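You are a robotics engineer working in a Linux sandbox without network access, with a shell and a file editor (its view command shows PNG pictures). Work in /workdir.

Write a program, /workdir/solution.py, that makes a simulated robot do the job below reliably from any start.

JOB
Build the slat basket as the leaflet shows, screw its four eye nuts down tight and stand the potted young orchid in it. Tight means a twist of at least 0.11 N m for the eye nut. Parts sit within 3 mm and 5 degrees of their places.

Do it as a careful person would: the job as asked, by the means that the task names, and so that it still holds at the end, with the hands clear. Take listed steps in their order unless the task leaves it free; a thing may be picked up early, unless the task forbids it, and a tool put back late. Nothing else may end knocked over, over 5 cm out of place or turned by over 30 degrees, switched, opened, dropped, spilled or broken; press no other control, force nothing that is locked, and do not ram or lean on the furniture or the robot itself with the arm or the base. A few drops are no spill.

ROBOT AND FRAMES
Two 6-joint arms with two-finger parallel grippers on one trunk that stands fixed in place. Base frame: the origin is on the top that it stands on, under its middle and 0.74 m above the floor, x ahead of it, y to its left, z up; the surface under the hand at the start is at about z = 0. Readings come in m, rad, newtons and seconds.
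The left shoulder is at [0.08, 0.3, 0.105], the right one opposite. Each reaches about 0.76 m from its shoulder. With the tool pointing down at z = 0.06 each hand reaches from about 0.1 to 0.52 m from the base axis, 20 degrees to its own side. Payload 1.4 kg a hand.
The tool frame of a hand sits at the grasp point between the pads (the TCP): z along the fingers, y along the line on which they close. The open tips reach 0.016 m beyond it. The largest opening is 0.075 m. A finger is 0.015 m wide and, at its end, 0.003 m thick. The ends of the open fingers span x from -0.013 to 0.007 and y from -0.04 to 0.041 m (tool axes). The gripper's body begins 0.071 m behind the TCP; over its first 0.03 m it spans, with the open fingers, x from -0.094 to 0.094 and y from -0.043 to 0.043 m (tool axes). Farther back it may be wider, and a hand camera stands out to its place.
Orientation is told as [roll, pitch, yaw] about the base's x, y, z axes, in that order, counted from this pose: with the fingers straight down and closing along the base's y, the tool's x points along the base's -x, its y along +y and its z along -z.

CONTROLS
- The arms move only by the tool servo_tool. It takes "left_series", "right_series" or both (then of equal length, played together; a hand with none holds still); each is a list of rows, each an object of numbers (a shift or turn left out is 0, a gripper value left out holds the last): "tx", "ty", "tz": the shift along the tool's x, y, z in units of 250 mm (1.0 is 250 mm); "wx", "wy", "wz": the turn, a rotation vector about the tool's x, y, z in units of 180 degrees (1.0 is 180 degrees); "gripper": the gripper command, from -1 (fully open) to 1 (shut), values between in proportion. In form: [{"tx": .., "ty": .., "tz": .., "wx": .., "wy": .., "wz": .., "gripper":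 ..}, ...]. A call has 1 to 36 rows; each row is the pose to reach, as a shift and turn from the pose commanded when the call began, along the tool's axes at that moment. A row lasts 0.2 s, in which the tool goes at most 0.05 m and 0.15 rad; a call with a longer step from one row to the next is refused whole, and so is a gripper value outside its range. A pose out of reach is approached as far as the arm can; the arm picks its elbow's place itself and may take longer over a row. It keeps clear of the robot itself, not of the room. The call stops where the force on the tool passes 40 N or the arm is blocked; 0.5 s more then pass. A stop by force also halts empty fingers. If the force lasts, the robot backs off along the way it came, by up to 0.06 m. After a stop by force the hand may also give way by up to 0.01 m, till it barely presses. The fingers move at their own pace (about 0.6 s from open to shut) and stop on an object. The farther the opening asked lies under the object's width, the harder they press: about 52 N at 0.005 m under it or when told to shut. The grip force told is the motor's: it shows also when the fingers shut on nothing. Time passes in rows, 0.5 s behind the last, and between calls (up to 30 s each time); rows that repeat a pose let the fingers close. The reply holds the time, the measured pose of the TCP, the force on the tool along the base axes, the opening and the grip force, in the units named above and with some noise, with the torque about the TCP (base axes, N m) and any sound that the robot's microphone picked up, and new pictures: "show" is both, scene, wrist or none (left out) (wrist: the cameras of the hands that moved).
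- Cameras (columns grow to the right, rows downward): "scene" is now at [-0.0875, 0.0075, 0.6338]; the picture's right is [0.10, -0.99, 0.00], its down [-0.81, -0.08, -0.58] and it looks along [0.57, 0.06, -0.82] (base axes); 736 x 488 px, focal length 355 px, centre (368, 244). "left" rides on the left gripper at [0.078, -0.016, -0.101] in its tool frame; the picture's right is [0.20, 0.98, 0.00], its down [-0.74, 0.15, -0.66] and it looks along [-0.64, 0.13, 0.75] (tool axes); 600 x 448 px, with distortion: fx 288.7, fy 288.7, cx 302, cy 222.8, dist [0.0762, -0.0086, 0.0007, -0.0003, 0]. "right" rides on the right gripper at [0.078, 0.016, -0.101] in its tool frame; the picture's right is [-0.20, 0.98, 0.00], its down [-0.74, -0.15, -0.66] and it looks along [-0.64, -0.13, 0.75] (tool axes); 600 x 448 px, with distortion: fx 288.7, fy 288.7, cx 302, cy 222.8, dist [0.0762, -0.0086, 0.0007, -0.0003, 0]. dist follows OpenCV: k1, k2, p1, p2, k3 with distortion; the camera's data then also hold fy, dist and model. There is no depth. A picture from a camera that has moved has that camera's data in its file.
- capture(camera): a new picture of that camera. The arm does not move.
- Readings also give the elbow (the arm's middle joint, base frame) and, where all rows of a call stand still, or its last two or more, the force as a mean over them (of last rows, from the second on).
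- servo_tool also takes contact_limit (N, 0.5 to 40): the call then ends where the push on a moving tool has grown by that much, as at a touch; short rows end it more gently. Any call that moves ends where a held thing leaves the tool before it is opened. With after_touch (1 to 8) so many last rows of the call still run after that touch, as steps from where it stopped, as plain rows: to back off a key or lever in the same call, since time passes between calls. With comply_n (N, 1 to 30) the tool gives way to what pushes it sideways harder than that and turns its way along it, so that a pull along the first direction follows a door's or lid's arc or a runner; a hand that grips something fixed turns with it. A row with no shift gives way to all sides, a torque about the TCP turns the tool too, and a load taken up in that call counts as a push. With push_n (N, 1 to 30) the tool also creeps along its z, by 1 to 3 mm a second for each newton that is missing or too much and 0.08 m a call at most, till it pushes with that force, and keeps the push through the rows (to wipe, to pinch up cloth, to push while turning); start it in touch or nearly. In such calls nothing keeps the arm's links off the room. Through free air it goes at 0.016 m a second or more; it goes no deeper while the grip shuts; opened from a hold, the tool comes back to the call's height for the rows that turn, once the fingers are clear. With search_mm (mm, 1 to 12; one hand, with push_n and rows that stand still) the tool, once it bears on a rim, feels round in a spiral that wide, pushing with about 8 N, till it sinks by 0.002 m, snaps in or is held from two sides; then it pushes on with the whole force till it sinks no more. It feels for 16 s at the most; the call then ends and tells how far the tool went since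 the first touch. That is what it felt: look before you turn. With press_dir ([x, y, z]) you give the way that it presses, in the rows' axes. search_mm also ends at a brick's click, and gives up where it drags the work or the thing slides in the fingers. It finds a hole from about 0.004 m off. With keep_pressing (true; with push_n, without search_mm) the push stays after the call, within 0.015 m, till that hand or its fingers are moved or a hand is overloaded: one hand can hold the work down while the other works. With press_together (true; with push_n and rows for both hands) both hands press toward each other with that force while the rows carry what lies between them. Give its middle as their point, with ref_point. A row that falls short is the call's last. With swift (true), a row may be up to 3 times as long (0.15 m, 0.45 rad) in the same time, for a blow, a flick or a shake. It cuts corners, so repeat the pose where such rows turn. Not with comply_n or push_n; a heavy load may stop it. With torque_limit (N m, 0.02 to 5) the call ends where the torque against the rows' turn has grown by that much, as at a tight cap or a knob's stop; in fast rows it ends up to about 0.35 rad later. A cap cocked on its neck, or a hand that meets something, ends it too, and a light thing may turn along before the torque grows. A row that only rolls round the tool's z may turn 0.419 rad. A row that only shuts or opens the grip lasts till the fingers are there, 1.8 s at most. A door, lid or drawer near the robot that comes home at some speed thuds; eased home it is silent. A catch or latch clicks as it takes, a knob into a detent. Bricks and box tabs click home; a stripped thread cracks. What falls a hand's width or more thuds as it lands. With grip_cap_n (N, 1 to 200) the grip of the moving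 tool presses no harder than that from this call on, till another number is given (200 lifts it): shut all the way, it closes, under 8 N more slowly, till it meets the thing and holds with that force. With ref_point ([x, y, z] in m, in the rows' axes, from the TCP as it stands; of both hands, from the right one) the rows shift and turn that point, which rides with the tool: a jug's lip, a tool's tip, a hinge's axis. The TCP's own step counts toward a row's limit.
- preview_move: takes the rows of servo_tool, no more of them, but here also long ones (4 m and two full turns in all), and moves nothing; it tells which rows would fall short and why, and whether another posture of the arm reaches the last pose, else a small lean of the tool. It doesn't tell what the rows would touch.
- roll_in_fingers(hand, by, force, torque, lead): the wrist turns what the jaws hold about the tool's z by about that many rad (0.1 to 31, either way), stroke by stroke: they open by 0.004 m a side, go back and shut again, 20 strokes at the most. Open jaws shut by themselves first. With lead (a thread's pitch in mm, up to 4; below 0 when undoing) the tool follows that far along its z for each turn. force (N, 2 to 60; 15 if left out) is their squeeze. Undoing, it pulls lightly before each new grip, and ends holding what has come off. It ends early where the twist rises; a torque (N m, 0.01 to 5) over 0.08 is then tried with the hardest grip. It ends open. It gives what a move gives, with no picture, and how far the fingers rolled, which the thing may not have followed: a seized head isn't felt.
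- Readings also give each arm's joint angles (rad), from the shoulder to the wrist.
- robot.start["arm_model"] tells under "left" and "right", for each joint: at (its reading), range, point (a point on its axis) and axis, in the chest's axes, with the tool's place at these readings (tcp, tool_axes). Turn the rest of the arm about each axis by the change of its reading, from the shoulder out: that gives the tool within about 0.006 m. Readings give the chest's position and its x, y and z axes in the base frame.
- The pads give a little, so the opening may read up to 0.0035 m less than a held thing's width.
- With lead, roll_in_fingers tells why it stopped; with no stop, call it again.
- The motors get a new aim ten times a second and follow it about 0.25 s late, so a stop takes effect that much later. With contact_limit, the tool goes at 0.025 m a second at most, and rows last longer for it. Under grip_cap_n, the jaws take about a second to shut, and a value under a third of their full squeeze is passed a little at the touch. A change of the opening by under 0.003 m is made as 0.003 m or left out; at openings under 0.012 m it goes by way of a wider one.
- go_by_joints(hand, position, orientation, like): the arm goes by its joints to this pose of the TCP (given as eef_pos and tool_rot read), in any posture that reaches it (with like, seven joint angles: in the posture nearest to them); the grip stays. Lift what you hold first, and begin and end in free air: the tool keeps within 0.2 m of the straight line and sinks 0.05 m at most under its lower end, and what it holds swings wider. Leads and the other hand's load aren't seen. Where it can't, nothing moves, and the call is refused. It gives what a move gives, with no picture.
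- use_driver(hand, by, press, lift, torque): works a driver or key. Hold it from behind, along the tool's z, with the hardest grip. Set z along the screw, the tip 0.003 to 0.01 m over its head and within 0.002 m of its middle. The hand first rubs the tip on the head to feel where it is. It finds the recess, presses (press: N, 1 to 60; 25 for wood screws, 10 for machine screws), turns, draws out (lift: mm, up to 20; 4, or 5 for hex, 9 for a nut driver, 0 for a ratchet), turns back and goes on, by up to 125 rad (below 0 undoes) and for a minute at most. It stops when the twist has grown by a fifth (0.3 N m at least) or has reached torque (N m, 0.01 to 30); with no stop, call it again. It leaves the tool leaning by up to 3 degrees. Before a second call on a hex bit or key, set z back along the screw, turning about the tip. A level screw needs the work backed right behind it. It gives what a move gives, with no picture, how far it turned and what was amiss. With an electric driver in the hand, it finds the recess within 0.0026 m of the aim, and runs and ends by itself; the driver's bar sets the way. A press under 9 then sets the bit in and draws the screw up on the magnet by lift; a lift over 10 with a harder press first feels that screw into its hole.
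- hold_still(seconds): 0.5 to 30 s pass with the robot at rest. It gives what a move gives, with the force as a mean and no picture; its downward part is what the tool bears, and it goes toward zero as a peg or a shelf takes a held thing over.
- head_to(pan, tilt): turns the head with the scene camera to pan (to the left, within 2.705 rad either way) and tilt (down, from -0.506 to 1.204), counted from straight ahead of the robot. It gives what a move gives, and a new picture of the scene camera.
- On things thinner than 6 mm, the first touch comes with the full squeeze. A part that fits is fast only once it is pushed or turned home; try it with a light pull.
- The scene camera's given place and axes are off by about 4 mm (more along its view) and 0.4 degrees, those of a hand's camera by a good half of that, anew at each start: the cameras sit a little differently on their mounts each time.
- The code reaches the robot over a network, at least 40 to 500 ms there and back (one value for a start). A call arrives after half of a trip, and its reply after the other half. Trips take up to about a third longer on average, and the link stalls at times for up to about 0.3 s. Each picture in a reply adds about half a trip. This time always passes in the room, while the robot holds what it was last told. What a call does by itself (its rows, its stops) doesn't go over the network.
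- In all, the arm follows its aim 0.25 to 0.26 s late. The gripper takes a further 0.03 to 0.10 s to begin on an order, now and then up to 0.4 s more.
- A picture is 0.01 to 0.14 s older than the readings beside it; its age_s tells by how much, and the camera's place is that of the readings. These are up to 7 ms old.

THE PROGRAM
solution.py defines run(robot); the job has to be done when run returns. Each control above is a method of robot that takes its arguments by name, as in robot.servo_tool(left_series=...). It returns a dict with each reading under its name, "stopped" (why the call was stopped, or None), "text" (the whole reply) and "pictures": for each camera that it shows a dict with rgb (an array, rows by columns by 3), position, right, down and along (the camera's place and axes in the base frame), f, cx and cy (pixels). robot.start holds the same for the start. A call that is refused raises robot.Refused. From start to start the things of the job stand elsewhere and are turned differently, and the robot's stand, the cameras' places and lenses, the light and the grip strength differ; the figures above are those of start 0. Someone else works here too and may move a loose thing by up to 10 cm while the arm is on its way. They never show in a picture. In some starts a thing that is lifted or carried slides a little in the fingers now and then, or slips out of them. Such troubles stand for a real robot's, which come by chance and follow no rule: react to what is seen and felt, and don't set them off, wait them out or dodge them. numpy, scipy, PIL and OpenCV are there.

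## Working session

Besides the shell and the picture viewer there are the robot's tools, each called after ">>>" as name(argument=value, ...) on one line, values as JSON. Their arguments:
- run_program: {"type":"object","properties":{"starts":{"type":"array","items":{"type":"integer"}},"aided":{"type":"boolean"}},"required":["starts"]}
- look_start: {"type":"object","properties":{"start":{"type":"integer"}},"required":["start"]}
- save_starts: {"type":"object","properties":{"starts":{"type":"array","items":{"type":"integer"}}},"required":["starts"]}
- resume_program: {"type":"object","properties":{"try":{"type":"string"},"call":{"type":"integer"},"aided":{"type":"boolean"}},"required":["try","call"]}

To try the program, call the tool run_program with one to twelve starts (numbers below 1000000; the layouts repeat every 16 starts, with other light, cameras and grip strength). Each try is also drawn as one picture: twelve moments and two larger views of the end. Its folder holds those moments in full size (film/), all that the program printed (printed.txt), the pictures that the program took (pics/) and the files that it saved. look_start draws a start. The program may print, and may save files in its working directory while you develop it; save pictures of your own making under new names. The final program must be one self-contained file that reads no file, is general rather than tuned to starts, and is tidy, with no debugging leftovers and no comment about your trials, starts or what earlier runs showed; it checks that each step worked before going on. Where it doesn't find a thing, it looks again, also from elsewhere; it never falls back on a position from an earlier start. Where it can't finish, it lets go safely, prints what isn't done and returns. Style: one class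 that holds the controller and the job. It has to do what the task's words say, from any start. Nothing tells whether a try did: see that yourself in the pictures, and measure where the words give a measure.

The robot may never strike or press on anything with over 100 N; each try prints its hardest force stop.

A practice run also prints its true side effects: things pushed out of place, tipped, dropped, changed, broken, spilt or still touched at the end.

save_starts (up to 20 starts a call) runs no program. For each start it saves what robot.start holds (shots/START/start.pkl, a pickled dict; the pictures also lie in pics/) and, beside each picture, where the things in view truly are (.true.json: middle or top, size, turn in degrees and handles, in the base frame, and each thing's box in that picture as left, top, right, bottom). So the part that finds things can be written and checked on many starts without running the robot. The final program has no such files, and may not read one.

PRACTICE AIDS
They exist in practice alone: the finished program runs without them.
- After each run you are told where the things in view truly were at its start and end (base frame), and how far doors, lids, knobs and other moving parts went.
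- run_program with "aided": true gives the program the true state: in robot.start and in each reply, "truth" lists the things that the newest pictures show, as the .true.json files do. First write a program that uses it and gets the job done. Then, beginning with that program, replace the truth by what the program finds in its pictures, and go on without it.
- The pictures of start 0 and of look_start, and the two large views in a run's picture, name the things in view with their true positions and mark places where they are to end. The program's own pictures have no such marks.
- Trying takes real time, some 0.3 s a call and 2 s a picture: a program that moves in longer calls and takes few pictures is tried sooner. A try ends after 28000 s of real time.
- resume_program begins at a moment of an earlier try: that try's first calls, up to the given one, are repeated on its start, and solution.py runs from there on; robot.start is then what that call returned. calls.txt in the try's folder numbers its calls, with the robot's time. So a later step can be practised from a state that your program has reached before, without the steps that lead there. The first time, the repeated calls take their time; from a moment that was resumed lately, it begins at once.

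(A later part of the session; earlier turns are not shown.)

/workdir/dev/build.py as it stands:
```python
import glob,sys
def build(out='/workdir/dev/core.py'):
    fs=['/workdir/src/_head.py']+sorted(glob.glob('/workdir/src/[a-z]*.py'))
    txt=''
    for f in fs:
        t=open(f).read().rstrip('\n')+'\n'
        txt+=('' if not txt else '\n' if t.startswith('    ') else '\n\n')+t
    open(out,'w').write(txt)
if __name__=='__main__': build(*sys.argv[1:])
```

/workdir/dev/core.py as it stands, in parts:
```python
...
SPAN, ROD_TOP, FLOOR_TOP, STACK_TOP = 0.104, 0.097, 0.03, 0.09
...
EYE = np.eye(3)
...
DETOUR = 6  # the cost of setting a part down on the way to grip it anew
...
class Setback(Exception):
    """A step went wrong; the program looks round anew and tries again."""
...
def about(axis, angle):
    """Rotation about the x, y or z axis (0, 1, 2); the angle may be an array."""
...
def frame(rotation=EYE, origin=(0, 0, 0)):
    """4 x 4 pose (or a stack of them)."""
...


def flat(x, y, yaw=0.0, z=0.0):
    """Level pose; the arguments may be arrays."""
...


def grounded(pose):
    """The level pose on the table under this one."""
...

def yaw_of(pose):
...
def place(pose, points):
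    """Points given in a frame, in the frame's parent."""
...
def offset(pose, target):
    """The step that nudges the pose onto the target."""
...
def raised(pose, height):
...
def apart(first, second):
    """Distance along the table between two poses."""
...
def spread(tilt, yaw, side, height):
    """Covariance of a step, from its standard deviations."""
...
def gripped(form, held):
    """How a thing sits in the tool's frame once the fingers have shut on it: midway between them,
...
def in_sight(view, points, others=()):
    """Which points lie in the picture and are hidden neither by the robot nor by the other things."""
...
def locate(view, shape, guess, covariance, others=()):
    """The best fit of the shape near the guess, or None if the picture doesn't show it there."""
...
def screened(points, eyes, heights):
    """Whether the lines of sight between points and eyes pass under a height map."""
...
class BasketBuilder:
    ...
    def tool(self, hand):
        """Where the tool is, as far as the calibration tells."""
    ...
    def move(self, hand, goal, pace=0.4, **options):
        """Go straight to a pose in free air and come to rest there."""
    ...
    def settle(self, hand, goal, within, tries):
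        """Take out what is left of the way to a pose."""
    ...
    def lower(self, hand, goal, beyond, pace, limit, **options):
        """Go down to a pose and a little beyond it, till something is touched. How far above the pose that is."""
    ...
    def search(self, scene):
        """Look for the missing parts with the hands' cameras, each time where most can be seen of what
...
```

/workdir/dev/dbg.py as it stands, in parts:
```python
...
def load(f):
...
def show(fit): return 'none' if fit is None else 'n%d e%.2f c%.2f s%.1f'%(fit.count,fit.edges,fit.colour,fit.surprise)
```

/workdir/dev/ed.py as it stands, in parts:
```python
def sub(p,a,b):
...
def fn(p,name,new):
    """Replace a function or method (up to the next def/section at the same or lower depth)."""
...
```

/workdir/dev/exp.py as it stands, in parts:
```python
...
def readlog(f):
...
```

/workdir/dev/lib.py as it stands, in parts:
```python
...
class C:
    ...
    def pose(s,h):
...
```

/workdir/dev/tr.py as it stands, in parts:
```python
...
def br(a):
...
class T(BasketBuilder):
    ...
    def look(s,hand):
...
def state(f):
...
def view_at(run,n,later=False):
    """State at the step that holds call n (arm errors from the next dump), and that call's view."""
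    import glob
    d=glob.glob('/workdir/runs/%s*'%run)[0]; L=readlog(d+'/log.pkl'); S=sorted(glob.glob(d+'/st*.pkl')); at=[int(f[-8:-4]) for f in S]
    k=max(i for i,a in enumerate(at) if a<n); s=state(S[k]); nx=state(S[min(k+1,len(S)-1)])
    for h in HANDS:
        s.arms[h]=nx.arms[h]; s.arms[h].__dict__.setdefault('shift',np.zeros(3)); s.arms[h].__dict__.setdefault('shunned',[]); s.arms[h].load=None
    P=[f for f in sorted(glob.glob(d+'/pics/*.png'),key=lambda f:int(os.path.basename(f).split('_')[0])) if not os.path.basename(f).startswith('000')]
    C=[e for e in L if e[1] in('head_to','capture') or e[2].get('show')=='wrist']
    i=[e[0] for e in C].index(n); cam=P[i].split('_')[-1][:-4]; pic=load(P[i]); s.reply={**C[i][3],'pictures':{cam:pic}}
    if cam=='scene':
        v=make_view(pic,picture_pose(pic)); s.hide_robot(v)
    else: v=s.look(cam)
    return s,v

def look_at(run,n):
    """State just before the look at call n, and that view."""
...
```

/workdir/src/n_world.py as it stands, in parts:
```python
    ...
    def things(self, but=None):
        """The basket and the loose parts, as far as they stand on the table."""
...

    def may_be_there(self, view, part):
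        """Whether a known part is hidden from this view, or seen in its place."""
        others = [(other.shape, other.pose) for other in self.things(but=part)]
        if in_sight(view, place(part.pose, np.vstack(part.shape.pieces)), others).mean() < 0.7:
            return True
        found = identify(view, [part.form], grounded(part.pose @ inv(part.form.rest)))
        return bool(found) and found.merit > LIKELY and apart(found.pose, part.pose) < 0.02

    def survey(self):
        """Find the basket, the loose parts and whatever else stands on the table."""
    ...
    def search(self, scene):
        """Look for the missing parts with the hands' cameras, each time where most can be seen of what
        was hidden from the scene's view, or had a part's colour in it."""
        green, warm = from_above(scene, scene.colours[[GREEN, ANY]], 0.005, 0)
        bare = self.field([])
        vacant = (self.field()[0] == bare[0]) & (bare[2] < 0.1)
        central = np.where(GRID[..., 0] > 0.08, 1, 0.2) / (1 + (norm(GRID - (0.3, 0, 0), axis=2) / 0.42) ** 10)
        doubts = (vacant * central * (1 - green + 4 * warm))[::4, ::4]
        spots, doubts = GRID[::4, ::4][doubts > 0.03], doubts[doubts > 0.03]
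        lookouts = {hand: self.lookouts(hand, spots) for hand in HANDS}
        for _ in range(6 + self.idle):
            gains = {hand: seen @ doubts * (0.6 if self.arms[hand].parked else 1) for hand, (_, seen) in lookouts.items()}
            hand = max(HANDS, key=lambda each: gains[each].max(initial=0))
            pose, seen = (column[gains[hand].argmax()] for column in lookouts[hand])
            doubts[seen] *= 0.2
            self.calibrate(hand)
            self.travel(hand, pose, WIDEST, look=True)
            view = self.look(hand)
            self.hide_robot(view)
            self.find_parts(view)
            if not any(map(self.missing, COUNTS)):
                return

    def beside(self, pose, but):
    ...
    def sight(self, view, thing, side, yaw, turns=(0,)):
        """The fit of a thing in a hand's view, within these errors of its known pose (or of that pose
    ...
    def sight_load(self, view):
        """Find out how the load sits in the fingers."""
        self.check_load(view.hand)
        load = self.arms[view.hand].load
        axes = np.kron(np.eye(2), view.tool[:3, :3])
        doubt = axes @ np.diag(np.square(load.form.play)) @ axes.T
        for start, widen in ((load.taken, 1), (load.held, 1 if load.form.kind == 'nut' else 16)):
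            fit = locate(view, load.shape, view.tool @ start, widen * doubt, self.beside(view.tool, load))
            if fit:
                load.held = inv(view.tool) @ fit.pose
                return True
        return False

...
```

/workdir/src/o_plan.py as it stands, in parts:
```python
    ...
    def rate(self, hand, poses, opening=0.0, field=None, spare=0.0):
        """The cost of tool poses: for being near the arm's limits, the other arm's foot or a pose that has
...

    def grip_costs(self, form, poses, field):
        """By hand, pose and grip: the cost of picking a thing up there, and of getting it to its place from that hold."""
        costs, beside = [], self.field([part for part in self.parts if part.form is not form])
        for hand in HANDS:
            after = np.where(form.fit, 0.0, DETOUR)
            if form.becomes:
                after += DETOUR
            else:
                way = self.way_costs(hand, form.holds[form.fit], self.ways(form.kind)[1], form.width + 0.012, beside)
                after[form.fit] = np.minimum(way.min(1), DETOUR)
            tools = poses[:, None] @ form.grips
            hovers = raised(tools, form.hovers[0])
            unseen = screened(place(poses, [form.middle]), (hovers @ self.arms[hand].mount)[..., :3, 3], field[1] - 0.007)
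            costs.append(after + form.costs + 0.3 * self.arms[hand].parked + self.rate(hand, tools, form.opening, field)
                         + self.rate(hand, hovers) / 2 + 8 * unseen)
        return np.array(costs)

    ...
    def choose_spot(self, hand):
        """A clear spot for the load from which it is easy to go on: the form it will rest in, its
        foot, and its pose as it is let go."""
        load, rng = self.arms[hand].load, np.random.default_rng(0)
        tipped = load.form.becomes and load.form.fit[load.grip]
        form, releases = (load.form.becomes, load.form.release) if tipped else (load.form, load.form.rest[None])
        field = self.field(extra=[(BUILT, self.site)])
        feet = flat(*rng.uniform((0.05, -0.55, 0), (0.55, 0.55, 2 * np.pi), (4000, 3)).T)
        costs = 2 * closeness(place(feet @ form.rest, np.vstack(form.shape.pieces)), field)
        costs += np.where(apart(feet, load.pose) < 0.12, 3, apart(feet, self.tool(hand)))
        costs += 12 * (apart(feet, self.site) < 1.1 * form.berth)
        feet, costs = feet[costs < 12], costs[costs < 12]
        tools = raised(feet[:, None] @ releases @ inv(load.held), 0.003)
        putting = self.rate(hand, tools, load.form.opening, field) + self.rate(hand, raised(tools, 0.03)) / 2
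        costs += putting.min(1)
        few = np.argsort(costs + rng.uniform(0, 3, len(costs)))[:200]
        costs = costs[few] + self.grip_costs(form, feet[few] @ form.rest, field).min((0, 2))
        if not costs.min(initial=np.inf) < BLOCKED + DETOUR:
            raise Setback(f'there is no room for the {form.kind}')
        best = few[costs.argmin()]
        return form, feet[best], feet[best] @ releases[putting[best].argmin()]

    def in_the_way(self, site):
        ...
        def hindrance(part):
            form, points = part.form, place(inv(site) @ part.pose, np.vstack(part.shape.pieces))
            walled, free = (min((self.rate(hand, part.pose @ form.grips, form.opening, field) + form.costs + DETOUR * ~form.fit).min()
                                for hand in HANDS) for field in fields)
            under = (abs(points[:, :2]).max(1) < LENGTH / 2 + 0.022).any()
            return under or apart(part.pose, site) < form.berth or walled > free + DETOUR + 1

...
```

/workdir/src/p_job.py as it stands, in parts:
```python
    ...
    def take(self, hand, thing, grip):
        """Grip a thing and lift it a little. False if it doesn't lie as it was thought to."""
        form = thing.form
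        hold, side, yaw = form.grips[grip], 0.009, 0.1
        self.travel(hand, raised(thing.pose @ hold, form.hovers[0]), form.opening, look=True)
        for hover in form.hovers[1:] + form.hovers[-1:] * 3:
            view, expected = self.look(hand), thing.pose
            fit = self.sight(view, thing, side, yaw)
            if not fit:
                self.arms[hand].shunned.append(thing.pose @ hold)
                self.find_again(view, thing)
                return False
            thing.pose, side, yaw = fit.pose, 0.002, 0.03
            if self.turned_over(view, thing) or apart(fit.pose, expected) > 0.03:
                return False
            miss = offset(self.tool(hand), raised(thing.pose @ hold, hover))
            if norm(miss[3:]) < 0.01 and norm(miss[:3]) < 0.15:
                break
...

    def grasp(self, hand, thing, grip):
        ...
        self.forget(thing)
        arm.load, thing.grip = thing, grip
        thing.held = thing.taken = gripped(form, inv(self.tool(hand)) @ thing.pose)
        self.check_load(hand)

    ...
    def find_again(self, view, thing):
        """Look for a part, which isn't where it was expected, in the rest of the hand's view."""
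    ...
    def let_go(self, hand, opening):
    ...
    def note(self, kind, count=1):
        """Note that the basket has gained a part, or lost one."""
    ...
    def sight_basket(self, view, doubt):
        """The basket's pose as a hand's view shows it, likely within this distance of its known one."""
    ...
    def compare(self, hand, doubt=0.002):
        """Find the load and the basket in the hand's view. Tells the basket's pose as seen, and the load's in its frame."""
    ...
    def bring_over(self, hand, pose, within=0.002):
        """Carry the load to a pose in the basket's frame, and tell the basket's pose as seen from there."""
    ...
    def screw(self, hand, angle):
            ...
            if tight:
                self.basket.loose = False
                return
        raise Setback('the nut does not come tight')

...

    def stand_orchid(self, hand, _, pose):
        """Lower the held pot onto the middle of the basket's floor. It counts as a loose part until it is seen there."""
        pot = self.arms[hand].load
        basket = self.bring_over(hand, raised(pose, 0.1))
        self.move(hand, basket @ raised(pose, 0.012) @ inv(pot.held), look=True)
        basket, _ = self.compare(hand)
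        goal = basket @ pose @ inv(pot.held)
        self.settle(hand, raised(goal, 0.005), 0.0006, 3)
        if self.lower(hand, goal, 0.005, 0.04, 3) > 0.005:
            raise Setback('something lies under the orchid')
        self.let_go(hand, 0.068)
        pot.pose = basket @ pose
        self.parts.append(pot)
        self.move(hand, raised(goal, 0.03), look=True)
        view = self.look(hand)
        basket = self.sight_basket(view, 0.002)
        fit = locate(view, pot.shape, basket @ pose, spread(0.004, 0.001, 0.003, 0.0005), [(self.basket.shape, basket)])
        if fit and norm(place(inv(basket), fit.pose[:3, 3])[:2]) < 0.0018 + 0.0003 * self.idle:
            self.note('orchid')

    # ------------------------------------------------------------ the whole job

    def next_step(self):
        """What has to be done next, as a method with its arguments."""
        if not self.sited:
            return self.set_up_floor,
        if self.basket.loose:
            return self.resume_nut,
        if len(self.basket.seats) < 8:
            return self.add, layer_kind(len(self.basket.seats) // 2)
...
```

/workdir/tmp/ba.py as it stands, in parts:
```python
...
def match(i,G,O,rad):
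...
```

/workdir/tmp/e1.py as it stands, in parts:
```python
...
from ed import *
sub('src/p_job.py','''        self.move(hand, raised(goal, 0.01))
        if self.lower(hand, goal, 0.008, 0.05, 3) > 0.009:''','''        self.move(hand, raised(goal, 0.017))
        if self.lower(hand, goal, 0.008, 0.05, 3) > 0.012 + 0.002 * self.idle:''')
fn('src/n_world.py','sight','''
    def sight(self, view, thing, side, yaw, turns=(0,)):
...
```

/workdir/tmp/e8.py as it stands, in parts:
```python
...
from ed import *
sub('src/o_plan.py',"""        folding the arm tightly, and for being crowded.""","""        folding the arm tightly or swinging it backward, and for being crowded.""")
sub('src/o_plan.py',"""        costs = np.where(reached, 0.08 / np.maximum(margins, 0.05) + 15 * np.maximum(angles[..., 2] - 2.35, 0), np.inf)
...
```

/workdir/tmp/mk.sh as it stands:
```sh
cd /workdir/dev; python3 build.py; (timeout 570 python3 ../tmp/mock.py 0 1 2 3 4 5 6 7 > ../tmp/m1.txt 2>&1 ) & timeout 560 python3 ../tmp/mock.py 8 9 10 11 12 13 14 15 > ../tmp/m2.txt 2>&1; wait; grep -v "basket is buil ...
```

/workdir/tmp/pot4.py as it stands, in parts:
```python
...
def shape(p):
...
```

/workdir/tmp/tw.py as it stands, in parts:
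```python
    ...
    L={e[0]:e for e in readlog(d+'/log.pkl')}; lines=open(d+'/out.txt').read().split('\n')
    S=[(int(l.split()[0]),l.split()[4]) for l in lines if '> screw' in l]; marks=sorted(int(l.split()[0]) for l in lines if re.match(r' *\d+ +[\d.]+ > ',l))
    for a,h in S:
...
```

```bash
cd /workdir; cp -r src tmp/src_041; cat > tmp/e2.py <<'E'
import sys; sys.path.insert(0,'dev')
from ed import *
sub('src/p_job.py','''        arm.load, thing.grip = thing, grip
        thing.held = thing.taken = gripped(form, inv(self.tool(hand)) @ thing.pose)
''','''        arm.load, thing.grip, lying = thing, grip, inv(self.tool(hand)) @ thing.pose
        thing.held = thing.taken = gripped(form, lying)
        thing.play = np.hypot(form.play, offset(thing.taken, lying) * [0.4, 0, 0.4, 0, 0, 0])  # it may square up only in part
''')
sub('src/n_world.py','np.square(load.form.play)','np.square(load.play)')
sub('src/n_world.py','''    def may_be_there(self, view, part):
        """Whether a known part is hidden from this view, or seen in its place."""
        others = [(other.shape, other.pose) for other in self.things(but=part)]
        if in_sight(view, place(part.pose, np.vstack(part.shape.pieces)), others).mean() < 0.7:
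            return True
''','''    def share_in_view(self, view, part):
        others = [(other.shape, other.pose) for other in self.things(but=part)]
        return in_sight(view, place(part.pose, np.vstack(part.shape.pieces)), others).mean()

    def may_be_there(self, view, part):
        """Whether a known part is hidden from this view, or seen in its place."""
        if self.share_in_view(view, part) < 0.7:
            return True
''')
sub('src/p_job.py','''            if not fit:
                self.arms[hand].shunned.append(thing.pose @ hold)
                self.find_again(view, thing)
                return False
''','''            if not fit:
                hidden = form.kind == 'nut' and self.share_in_view(view, thing) < 0.5
                if hidden and self.idle % 2:  # other grips have shown no more of it
                    break
                self.arms[hand].shunned.append(thing.pose @ hold)
                if not hidden:
                    self.find_again(view, thing)
                return False
''')
sub('src/o_plan.py','''    def grip_costs(self, form, poses, field):''','''    def picking_costs(self, hand, form, poses, field):
        """By pose and grip: the cost of getting the hand round a thing, and of not seeing it from above it."""
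        tools = poses[:, None] @ form.grips
        hovers = raised(tools, form.hovers[0])
        middles, eyes = place(poses, [form.middle]), (hovers @ self.arms[hand].mount)[..., :3, 3]
        unseen = 6 * screened(middles, eyes, field[0]) + 3 * screened(middles, eyes, field[1] - 0.007)
        return form.costs + self.rate(hand, tools, form.opening, field) + self.rate(hand, hovers) / 2 + unseen

    def grip_costs(self, form, poses, field):''')
sub('src/o_plan.py','''            tools = poses[:, None] @ form.grips
            hovers = raised(tools, form.hovers[0])
            unseen = screened(place(poses, [form.middle]), (hovers @ self.arms[hand].mount)[..., :3, 3], field[1] - 0.007)
            costs.append(after + form.costs + 0.3 * self.arms[hand].parked + self.rate(hand, tools, form.opening, field)
                         + self.rate(hand, hovers) / 2 + 8 * unseen)
''','''            costs.append(after + 0.3 * self.arms[hand].parked + self.picking_costs(hand, form, poses, field))
''')
sub('src/o_plan.py','''            walled, free = (min((self.rate(hand, part.pose @ form.grips, form.opening, field) + form.costs + DETOUR * ~form.fit).min()
                                for hand in HANDS) for field in fields)
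''','''            walled, free = (min((self.picking_costs(hand, form, part.pose[None], field) + DETOUR * ~form.fit).min() for hand in HANDS)
                            for field in fields)
''')
sub('src/o_plan.py','''        costs += 12 * (apart(feet, self.site) < 1.1 * form.berth)
''','''        costs += 12 * (apart(feet, self.site) < 1.1 * form.berth)
        costs += 2.5 * (apart(np.linspace(self.tool(hand), feet, 8)[2:], self.site).min(0) < 0.1)  # not across the basket
''')
sub('src/p_job.py','''                self.basket.loose = False
                return
''','''                self.basket.loose = False
                return self.survey()  # the basket may have turned along
''')
sub('src/p_job.py','''        basket, _ = self.compare(hand)
        goal = basket @ pose @ inv(pot.held)
''','''        view = self.look(hand)
        self.sight_load(view)
        fit = self.sight(view, self.basket, 0.002, 0.02)
        basket = fit.pose if fit else basket
        goal = basket @ pose @ inv(pot.held)
''')
sub('src/p_job.py','''        self.move(hand, raised(goal, 0.03), look=True)
        view = self.look(hand)
        basket = self.sight_basket(view, 0.002)
        fit = locate(view, pot.shape, basket @ pose, spread(0.004, 0.001, 0.003, 0.0005), [(self.basket.shape, basket)])
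        if fit and norm(place(inv(basket), fit.pose[:3, 3])[:2]) < 0.0018 + 0.0003 * self.idle:
            self.note('orchid')
''','''        for height in (0.03, 0.06, 0.09):
            self.move(hand, raised(goal, height), look=True)
            view = self.look(hand)
            basket = self.sight(view, self.basket, 0.002, 0.02)
            fit = basket and locate(view, pot.shape, basket.pose @ pose, spread(0.004, 0.001, 0.003, 0.0005),
                                    [(self.basket.shape, basket.pose)])
            if fit:
                break
        if fit and norm(place(inv(basket.pose), fit.pose[:3, 3])[:2]) < 0.0018 + 0.0003 * self.idle:
            self.note('orchid')
''')
E
python3 tmp/e2.py && python3 dev/build.py && cat > tmp/t3.py <<'E'
import sys; sys.path.insert(0,'/workdir/dev')
from tr import *
import glob
s=state(sorted(glob.glob('/workdir/runs/041_start54/st036*.pkl'))[0])
for p in s.parts:
    if p.form.kind=='nut':
        c=s.grip_costs(p.form,p.pose[None],s.field(s.things(but=p)))[:,0]; print(br(p)); print(c.round(0))
E
python3 tmp/t3.py; grep -h -E "sight_load" runs/041_*/out.txt | wc -l; cat > tmp/t4.py <<'E'
import sys,re,glob
for f in sorted(glob.glob('/workdir/runs/0[34][1678]_*/out.txt')):
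    L=open(f).read().split('\n'); k=sum('> stand_orchid' in l for l in L); print(f[-13:-8].strip('t/'),k,end='; ')
E
python3 tmp/t4.py
```

```text
nut~(224.4,-302.9,10.1 y-90 t77)
[[ inf  inf  inf  inf  inf  inf  inf  inf  inf  inf  inf  inf  inf  inf  inf  inf  inf  inf  inf  inf  inf  inf  inf  inf  inf  inf  inf  inf  inf  inf  inf  inf  inf
   inf  inf  inf]
 [ inf  inf  81.  81.  83.  95.  99.  inf  inf  inf  inf  inf  82.  82.  84.  88.  91.  93.  82.  22.  85.  91. 100. 102.  94.  93.  inf  inf  inf  inf  95.  inf  inf
   inf  inf  inf]]
nut~(378.1,33.4,10.1 y-90 t77)
[[83. inf inf inf 22. 89. 89. inf inf inf inf inf inf inf 31. 91. 91. 91. inf 82. 85. 85. 85. 85. 82. 82. 82. 82. 83. inf inf inf inf inf inf inf]
 [84. inf inf inf 23. 90. 90. inf inf inf inf inf inf 22. 31. 91. 91. 91. inf inf 91. 91. 91. 91. inf inf inf inf inf inf 82. 82. 82. 82. 83. inf]]
1057
art20 0; art32 0; art33 1; art34 0; art35 3; art36 0; art37 0; art38 0; art39 0; art40 1; art41 1; art42 2; art43 0; art44 2; art45 1; art46 3; art47 2; art48 2; art49 1; art50 1; art51 2; art52 1; art53 2; art54 2; art55 1; art56 2; art57 1; art58 1; art59 1; 
```

```bash
cd /workdir; cat > tmp/pot.py <<'E'
import sys,glob,re; sys.path.insert(0,'/workdir/dev')
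from tr import *
for d in sorted(sum((glob.glob('/workdir/runs/%s*'%a) for a in sys.argv[1:]),[])):
    L={e[0]:e for e in readlog(d+'/log.pkl')}; lines=open(d+'/out.txt').read().split('\n')
    for i,l in enumerate(lines):
        m=re.search(r'> stand_orchid (\w+)',l)
        if not m: continue
        h=m.group(1); rest=[]
        for x in lines[i+1:]:
            if re.match(r' *\d+ +[\d.]+ > ',x): break
            rest.append(x)
        if any('!!' in x for x in rest): continue
        n=int([x for x in rest if 'sight floor' in x][-1].split()[0]); n0=int([x for x in rest if '< compare' in x][-1].split()[0])
        s,v=look_at(os.path.basename(d),n); pot=s.parts[-1]; fb=s.sight(v,s.basket,0.002,0.02)
        fit=locate(v,pot.shape,fb.pose@flat(0,0,0,FLOOR_TOP),spread(0.004,0.001,0.003,0.0005),[(s.basket.shape,fb.pose)])
        A=about(2,yaw_of(v.tool))[:2,:2]
        def tru(k):
            T=L[k][3]['truth']; f=[t for t in T if 'floor' in t['name']][0]; p=[t for t in T if 'orchid' in t['name']][0]
            return (1000*np.subtract(p['centre'],f['centre'])[:2]@A).round(1),p['tilt']
        print(d[-2:],n,h[0],'tilt %.0f'%np.degrees(np.arccos(-v.tool[2,2])),'true before release',*tru(n-2),'after',*tru(n),'measured',fit and ((fit.pose-fb.pose)[:2,3]@A*1000).round(1),fit and show(fit),'Fz',L[n-2][3][h+'_force'])
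E
python3 tmp/pot.py 038 041
```

```text
40 557 r tilt 28 true before release [-0.5  0.9] 1 after [-0.5  0.9] 0 measured [0.4 1.1] n80 e0.85 c0.83 s15.8 Fz [-0.1, -0.1, 2.9]
41 554 r tilt 28 true before release [-2.8  0.1] 1 after [-1.4  0. ] 0 measured [-0.9  0.1] n99 e0.87 c0.93 s20.9 Fz [-0.7, -0.6, 0.6]
42 556 r tilt 28 true before release [-3.2  1.7] 1 after [-2.7  0.8] 0 measured [-2.2  0.8] n97 e0.87 c0.84 s11.5 Fz [-0.4, -1.8, 0.7]
42 573 r tilt 19 true before release [-2.2 -0.1] 0 after [-1.4  0.4] 0 measured [-1.4 -0.1] n98 e0.88 c0.87 s12.4 Fz [-0.3, -1.0, 2.1]
44 489 r tilt 28 true before release [-2.9  2.1] 1 after [-2.   2.5] 0 measured [-0.7  2.6] n69 e0.80 c0.83 s11.3 Fz [0.5, 0.0, 2.3]
44 508 l tilt 27 true before release [-0.4 -0.9] 1 after [-0.4 -0.9] 0 measured [-0.2 -0.8] n95 e0.91 c0.89 s9.7 Fz [0.5, -0.1, 0.3]
45 579 l tilt 27 true before release [-2.2 -0.1] 1 after [-1.3 -0.5] 0 measured [-0.6 -0.5] n99 e0.78 c0.90 s20.2 Fz [0.3, 1.1, -0.6]
46 528 l tilt 28 true before release [ 1.5 -1.3] 1 after [ 3.  -1.1] 0 measured [ 2.6 -0.7] n83 e0.89 c0.91 s14.4 Fz [-0.6, 0.7, 1.3]
46 545 l tilt 18 true before release [ 0.9 -2. ] 1 after [ 2.2 -0.5] 0 measured [ 2. -1.] n80 e0.75 c0.95 s14.1 Fz [-0.2, -0.1, -1.0]
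46 560 l tilt 18 true before release [ 0.2 -1.4] 1 after [ 0.2 -1.4] 0 measured [ 0.1 -1.3] n83 e0.88 c0.96 s12.2 Fz [0.4, -0.5, 1.2]
47 514 r tilt 18 true before release [0.8 0.5] 1 after [ 1.4 -0.3] 0 measured [ 2.2 -0.6] n70 e0.90 c0.94 s10.3 Fz [-0.1, -0.8, -0.9]
47 533 l tilt 19 true before release [0. 0.] 1 after [0. 0.] 0 measured [0.1 0.1] n98 e0.85 c0.90 s10.0 Fz [0.3, -0.6, 1.7]
48 527 l tilt 28 true before release [-1.4  0.4] 0 after [-1.4  0.4] 0 measured [-0.6 -0.1] n101 e0.87 c0.90 s11.9 Fz [-0.2, -0.4, 0.7]
49 581 l tilt 19 true before release [-2.8 -0.5] 1 after [-1.4 -0.3] 0 measured [-1.3 -0.4] n82 e0.85 c0.94 s9.7 Fz [-1.3, 1.4, 0.1]
50 540 r tilt 28 true before release [0. 0.] 0 after [0. 0.] 0 measured [0.1 0.1] n80 e0.93 c0.87 s9.6 Fz [0.0, -1.7, -1.5]
51 499 r tilt 19 true before release [-1.9  1.2] 0 after [-1.9  1.2] 0 measured [-1.2  1.5] n99 e0.82 c0.89 s11.8 Fz [-0.5, -0.9, 0.7]
51 514 r tilt 19 true before release [-1.9  1.2] 0 after [-1.   1.7] 0 measured [-1.6  0.8] n99 e0.76 c0.85 s12.1 Fz [-1.2, 0.2, 0.1]
52 512 r tilt 27 true before release [-1.4  0.3] 1 after [-0.5  0.9] 0 measured [-0.7  0.7] n101 e0.73 c0.80 s15.3 Fz [-0.5, -0.7, -0.3]
53 548 r tilt 28 true before release [-0.7  2.1] 0 after [-0.7  2.1] 0 measured [-1.6  2. ] n101 e0.95 c0.85 s14.0 Fz [-0.2, -1.0, -1.0]
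53 566 l tilt 19 true before release [-2.2  0.1] 1 after [-1.7  1. ] 0 measured [-0.7  0.2] n85 e0.80 c0.96 s17.4 Fz [-0.9, 1.1, -1.3]
54 665 r tilt 28 true before release [-0.3  2.2] 2 after [1.1 1.9] 0 measured [2.2 1.5] n66 e0.97 c0.81 s15.6 Fz [-0.7, -0.9, -0.4]
54 682 l tilt 19 true before release [0. 0.] 1 after [0. 0.] 0 measured [1.  0.7] n76 e0.80 c0.93 s11.6 Fz [-0.1, 0.3, 0.4]
55 599 l tilt 27 true before release [ 0.  -1.4] 1 after [ 1.5 -1.4] 0 measured [ 1.5 -0.6] n99 e0.91 c0.86 s20.2 Fz [-0.5, 0.6, -1.5]
56 508 r tilt 28 true before release [0.6 2.8] 0 after [0.6 2.8] 0 measured [0.9 2.2] n95 e0.93 c0.87 s8.1 Fz [0.0, 0.5, -0.2]
56 523 l tilt 19 true before release [0. 0.] 1 after [0. 0.] 0 measured [0.6 0.2] n83 e0.75 c0.95 s8.8 Fz [0.0, -0.5, 1.5]
57 544 r tilt 28 true before release [-1.4  0.4] 0 after [-1.4  0.4] 0 measured [-0.  -0.3] n97 e0.75 c0.92 s16.4 Fz [0.0, 0.7, 0.2]
58 519 r tilt 29 true before release [-0.8 -0.5] 0 after [-1.7 -1.1] 0 measured [-1.3 -0.5] n99 e0.90 c0.81 s12.9 Fz [-0.6, 0.9, 2.7]
59 512 r tilt 27 true before release [-2.2 -0.5] 1 after [-0.8 -0.6] 0 measured [-3.6  0.4] n76 e0.71 c0.80 s1.6 Fz [0.4, 0.2, 1.3]
```

```bash
cd /workdir; cat > tmp/e3.py <<'E'
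import sys; sys.path.insert(0,'dev')
from ed import *
fn('src/p_job.py','stand_orchid','''
    def stand_orchid(self, hand, _, pose):
        """Lower the held pot onto the middle of the basket's floor. It counts as a loose part until it is seen there."""
        pot = self.arms[hand].load
        goal = self.bring_over(hand, raised(pose, 0.1)) @ pose @ inv(pot.held)
        pot.taken, miss = pot.held, np.zeros(3)
        for _ in range(5):
            self.move(hand, raised(self.tool(hand) if miss.any() else goal, 0.008))
            self.settle(hand, raised(goal, 0.006), 0.0005, 3)
            if self.lower(hand, goal, 0.005, 0.04, 3) > 0.006:
                raise Setback('something lies under the orchid')
            view = self.look(hand)
            self.sight_load(view)
            miss = self.off_centre(view, lambda basket: view.tool @ pot.held)
            if miss is None or norm(miss) < 0.001:
                break
            goal = frame(EYE, -0.8 * miss) @ flat(0, 0, 0, self.tool(hand)[2, 3] - goal[2, 3]) @ goal
        self.let_go(hand, 0.068)
        pot.pose = self.tool(hand) @ pot.held
        self.parts.append(pot)
        for height in (0.03, 0.06, 0.09):
            self.move(hand, raised(goal, height), look=True)
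            view = self.look(hand)
            basket = self.sight(view, self.basket, 0.002, 0.02)
            fit = basket and locate(view, pot.shape, basket.pose @ pose, spread(0.004, 0.001, 0.003, 0.0005),
                                    [(self.basket.shape, basket.pose)])
            if fit and apart(basket.pose, fit.pose) < 0.0018 + 0.0003 * self.idle:
                return self.note('orchid')
''')
sub('src/p_job.py','''            miss = self.off_centre(view, lambda basket: view.tool @ pot.held)
            if miss is None or norm(miss) < 0.001:
                break
            goal = frame(EYE, -0.8 * miss) @ flat(0, 0, 0, self.tool(hand)[2, 3] - goal[2, 3]) @ goal
        self.let_go(hand, 0.068)
        pot.pose = self.tool(hand) @ pot.held
''','''            basket = self.sight(view, self.basket, 0.002, 0.02)
            if not basket or apart(basket.pose, view.tool @ pot.held) < 0.001:
                break
            miss = (view.tool @ pot.held - basket.pose)[:2, 3]
            goal = flat(*-0.8 * miss, 0, self.tool(hand)[2, 3] - goal[2, 3]) @ goal
        self.let_go(hand, 0.068)
        pot.pose = raised(grounded(self.tool(hand) @ pot.held), FLOOR_TOP)
''')
sub('src/p_job.py','''        pot.taken, miss = pot.held, np.zeros(3)
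        for _ in range(5):
            self.move(hand, raised(self.tool(hand) if miss.any() else goal, 0.008))
''','''        pot.taken = pot.held
        for _ in range(5):
            self.move(hand, raised(goal, 0.008))
''')
E
python3 tmp/e3.py && python3 dev/build.py; grep -n "def stand_orchid" -A32 src/p_job.py
```

```text
326:    def stand_orchid(self, hand, _, pose):
327-        """Lower the held pot onto the middle of the basket's floor. It counts as a loose part until it is seen there."""
328-        pot = self.arms[hand].load
329-        goal = self.bring_over(hand, raised(pose, 0.1)) @ pose @ inv(pot.held)
330-        pot.taken = pot.held
331-        for _ in range(5):
332-            self.move(hand, raised(goal, 0.008))
333-            self.settle(hand, raised(goal, 0.006), 0.0005, 3)
334-            if self.lower(hand, goal, 0.005, 0.04, 3) > 0.006:
335-                raise Setback('something lies under the orchid')
336-            view = self.look(hand)
337-            self.sight_load(view)
338-            basket = self.sight(view, self.basket, 0.002, 0.02)
339-            if not basket or apart(basket.pose, view.tool @ pot.held) < 0.001:
340-                break
341-            miss = (view.tool @ pot.held - basket.pose)[:2, 3]
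342-            goal = flat(*-0.8 * miss, 0, self.tool(hand)[2, 3] - goal[2, 3]) @ goal
343-        self.let_go(hand, 0.068)
344-        pot.pose = raised(grounded(self.tool(hand) @ pot.held), FLOOR_TOP)
345-        self.parts.append(pot)
346-        for height in (0.03, 0.06, 0.09):
347-            self.move(hand, raised(goal, height), look=True)
348-            view = self.look(hand)
349-            basket = self.sight(view, self.basket, 0.002, 0.02)
350-            fit = basket and locate(view, pot.shape, basket.pose @ pose, spread(0.004, 0.001, 0.003, 0.0005),
351-                                    [(self.basket.shape, basket.pose)])
352-            if fit and apart(basket.pose, fit.pose) < 0.0018 + 0.0003 * self.idle:
353-                return self.note('orchid')
354-
355-    # ------------------------------------------------------------ the whole job
356-
357-    def next_step(self):
358-        """What has to be done next, as a method with its arguments."""
```

```bash
cd /workdir; cat > tmp/e4.py <<'E'
import sys; sys.path.insert(0,'dev')
from ed import *
sub('src/p_job.py','''            miss = (view.tool @ pot.held - basket.pose)[:2, 3]
            goal = flat(*-0.8 * miss, 0, self.tool(hand)[2, 3] - goal[2, 3]) @ goal
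''','''            goal = flat(*0.8 * (basket.pose - view.tool @ pot.held)[:2, 3]) @ goal
''')
E
python3 tmp/e4.py; bash tmp/mk.sh
```

```text
0 cpu 15 sim 550 calls 255 pics 102 site(0.23,0.12,0;3.6s) R:p8.6*v L:n~14.0*v L:n~14.9*v
1 cpu 11 sim 506 calls 239 pics 96 site(0.20,0.09,105;3.2s) L:n~11.5v L:n~16.3*v
2 cpu 14 sim 575 calls 263 pics 105 site(0.22,-0.09,75;3.1s)
3 cpu 13 sim 544 calls 248 pics 99 site(0.25,0.00,90;3.0s) L:n~8.1v
4 cpu 12 sim 569 calls 258 pics 102 site(0.23,0.00,90;2.9s) R:n~14.8*v
5 cpu 12 sim 551 calls 256 pics 102 site(0.20,-0.09,60;2.5s) R:p9.0*v
6 cpu 13 sim 604 calls 270 pics 105 site(0.25,0.12,0;2.7s) R:p6.3v R:p7.4*v R:n~9.1v R:n~22.1* CROWD8@16/18v
7 cpu 13 sim 612 calls 284 pics 111 site(0.28,0.12,135;2.4s) R:p6.2v R:p6.3*v
8 cpu 13 sim 557 calls 252 pics 102 site(0.22,-0.06,60;3.6s) L:n~9.4v
9 cpu 14 sim 643 calls 291 pics 114 site(0.23,-0.12,75;2.6s) L:d6.9v L:d7.0v
10 cpu 12 sim 526 calls 245 pics 99 site(0.22,-0.09,60;3.0s) R:n~16.2*v
11 cpu 14 sim 545 calls 257 pics 102 site(0.25,-0.03,105;3.0s) L:d9.2*v
12 cpu 13 sim 599 calls 265 pics 105 site(0.22,0.06,120;2.7s)
13 cpu 14 sim 570 calls 266 pics 105 site(0.22,-0.03,90;2.7s) L:d6.5*v L:n~10.5v
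14 cpu 13 sim 616 calls 271 pics 108 site(0.22,0.06,120;2.8s) R:n~14.6*v
15 cpu 13 sim 541 calls 249 pics 99 site(0.23,0.03,75;2.9s) R:n~8.1v R:n~14.8*v L:n~17.5*v
```

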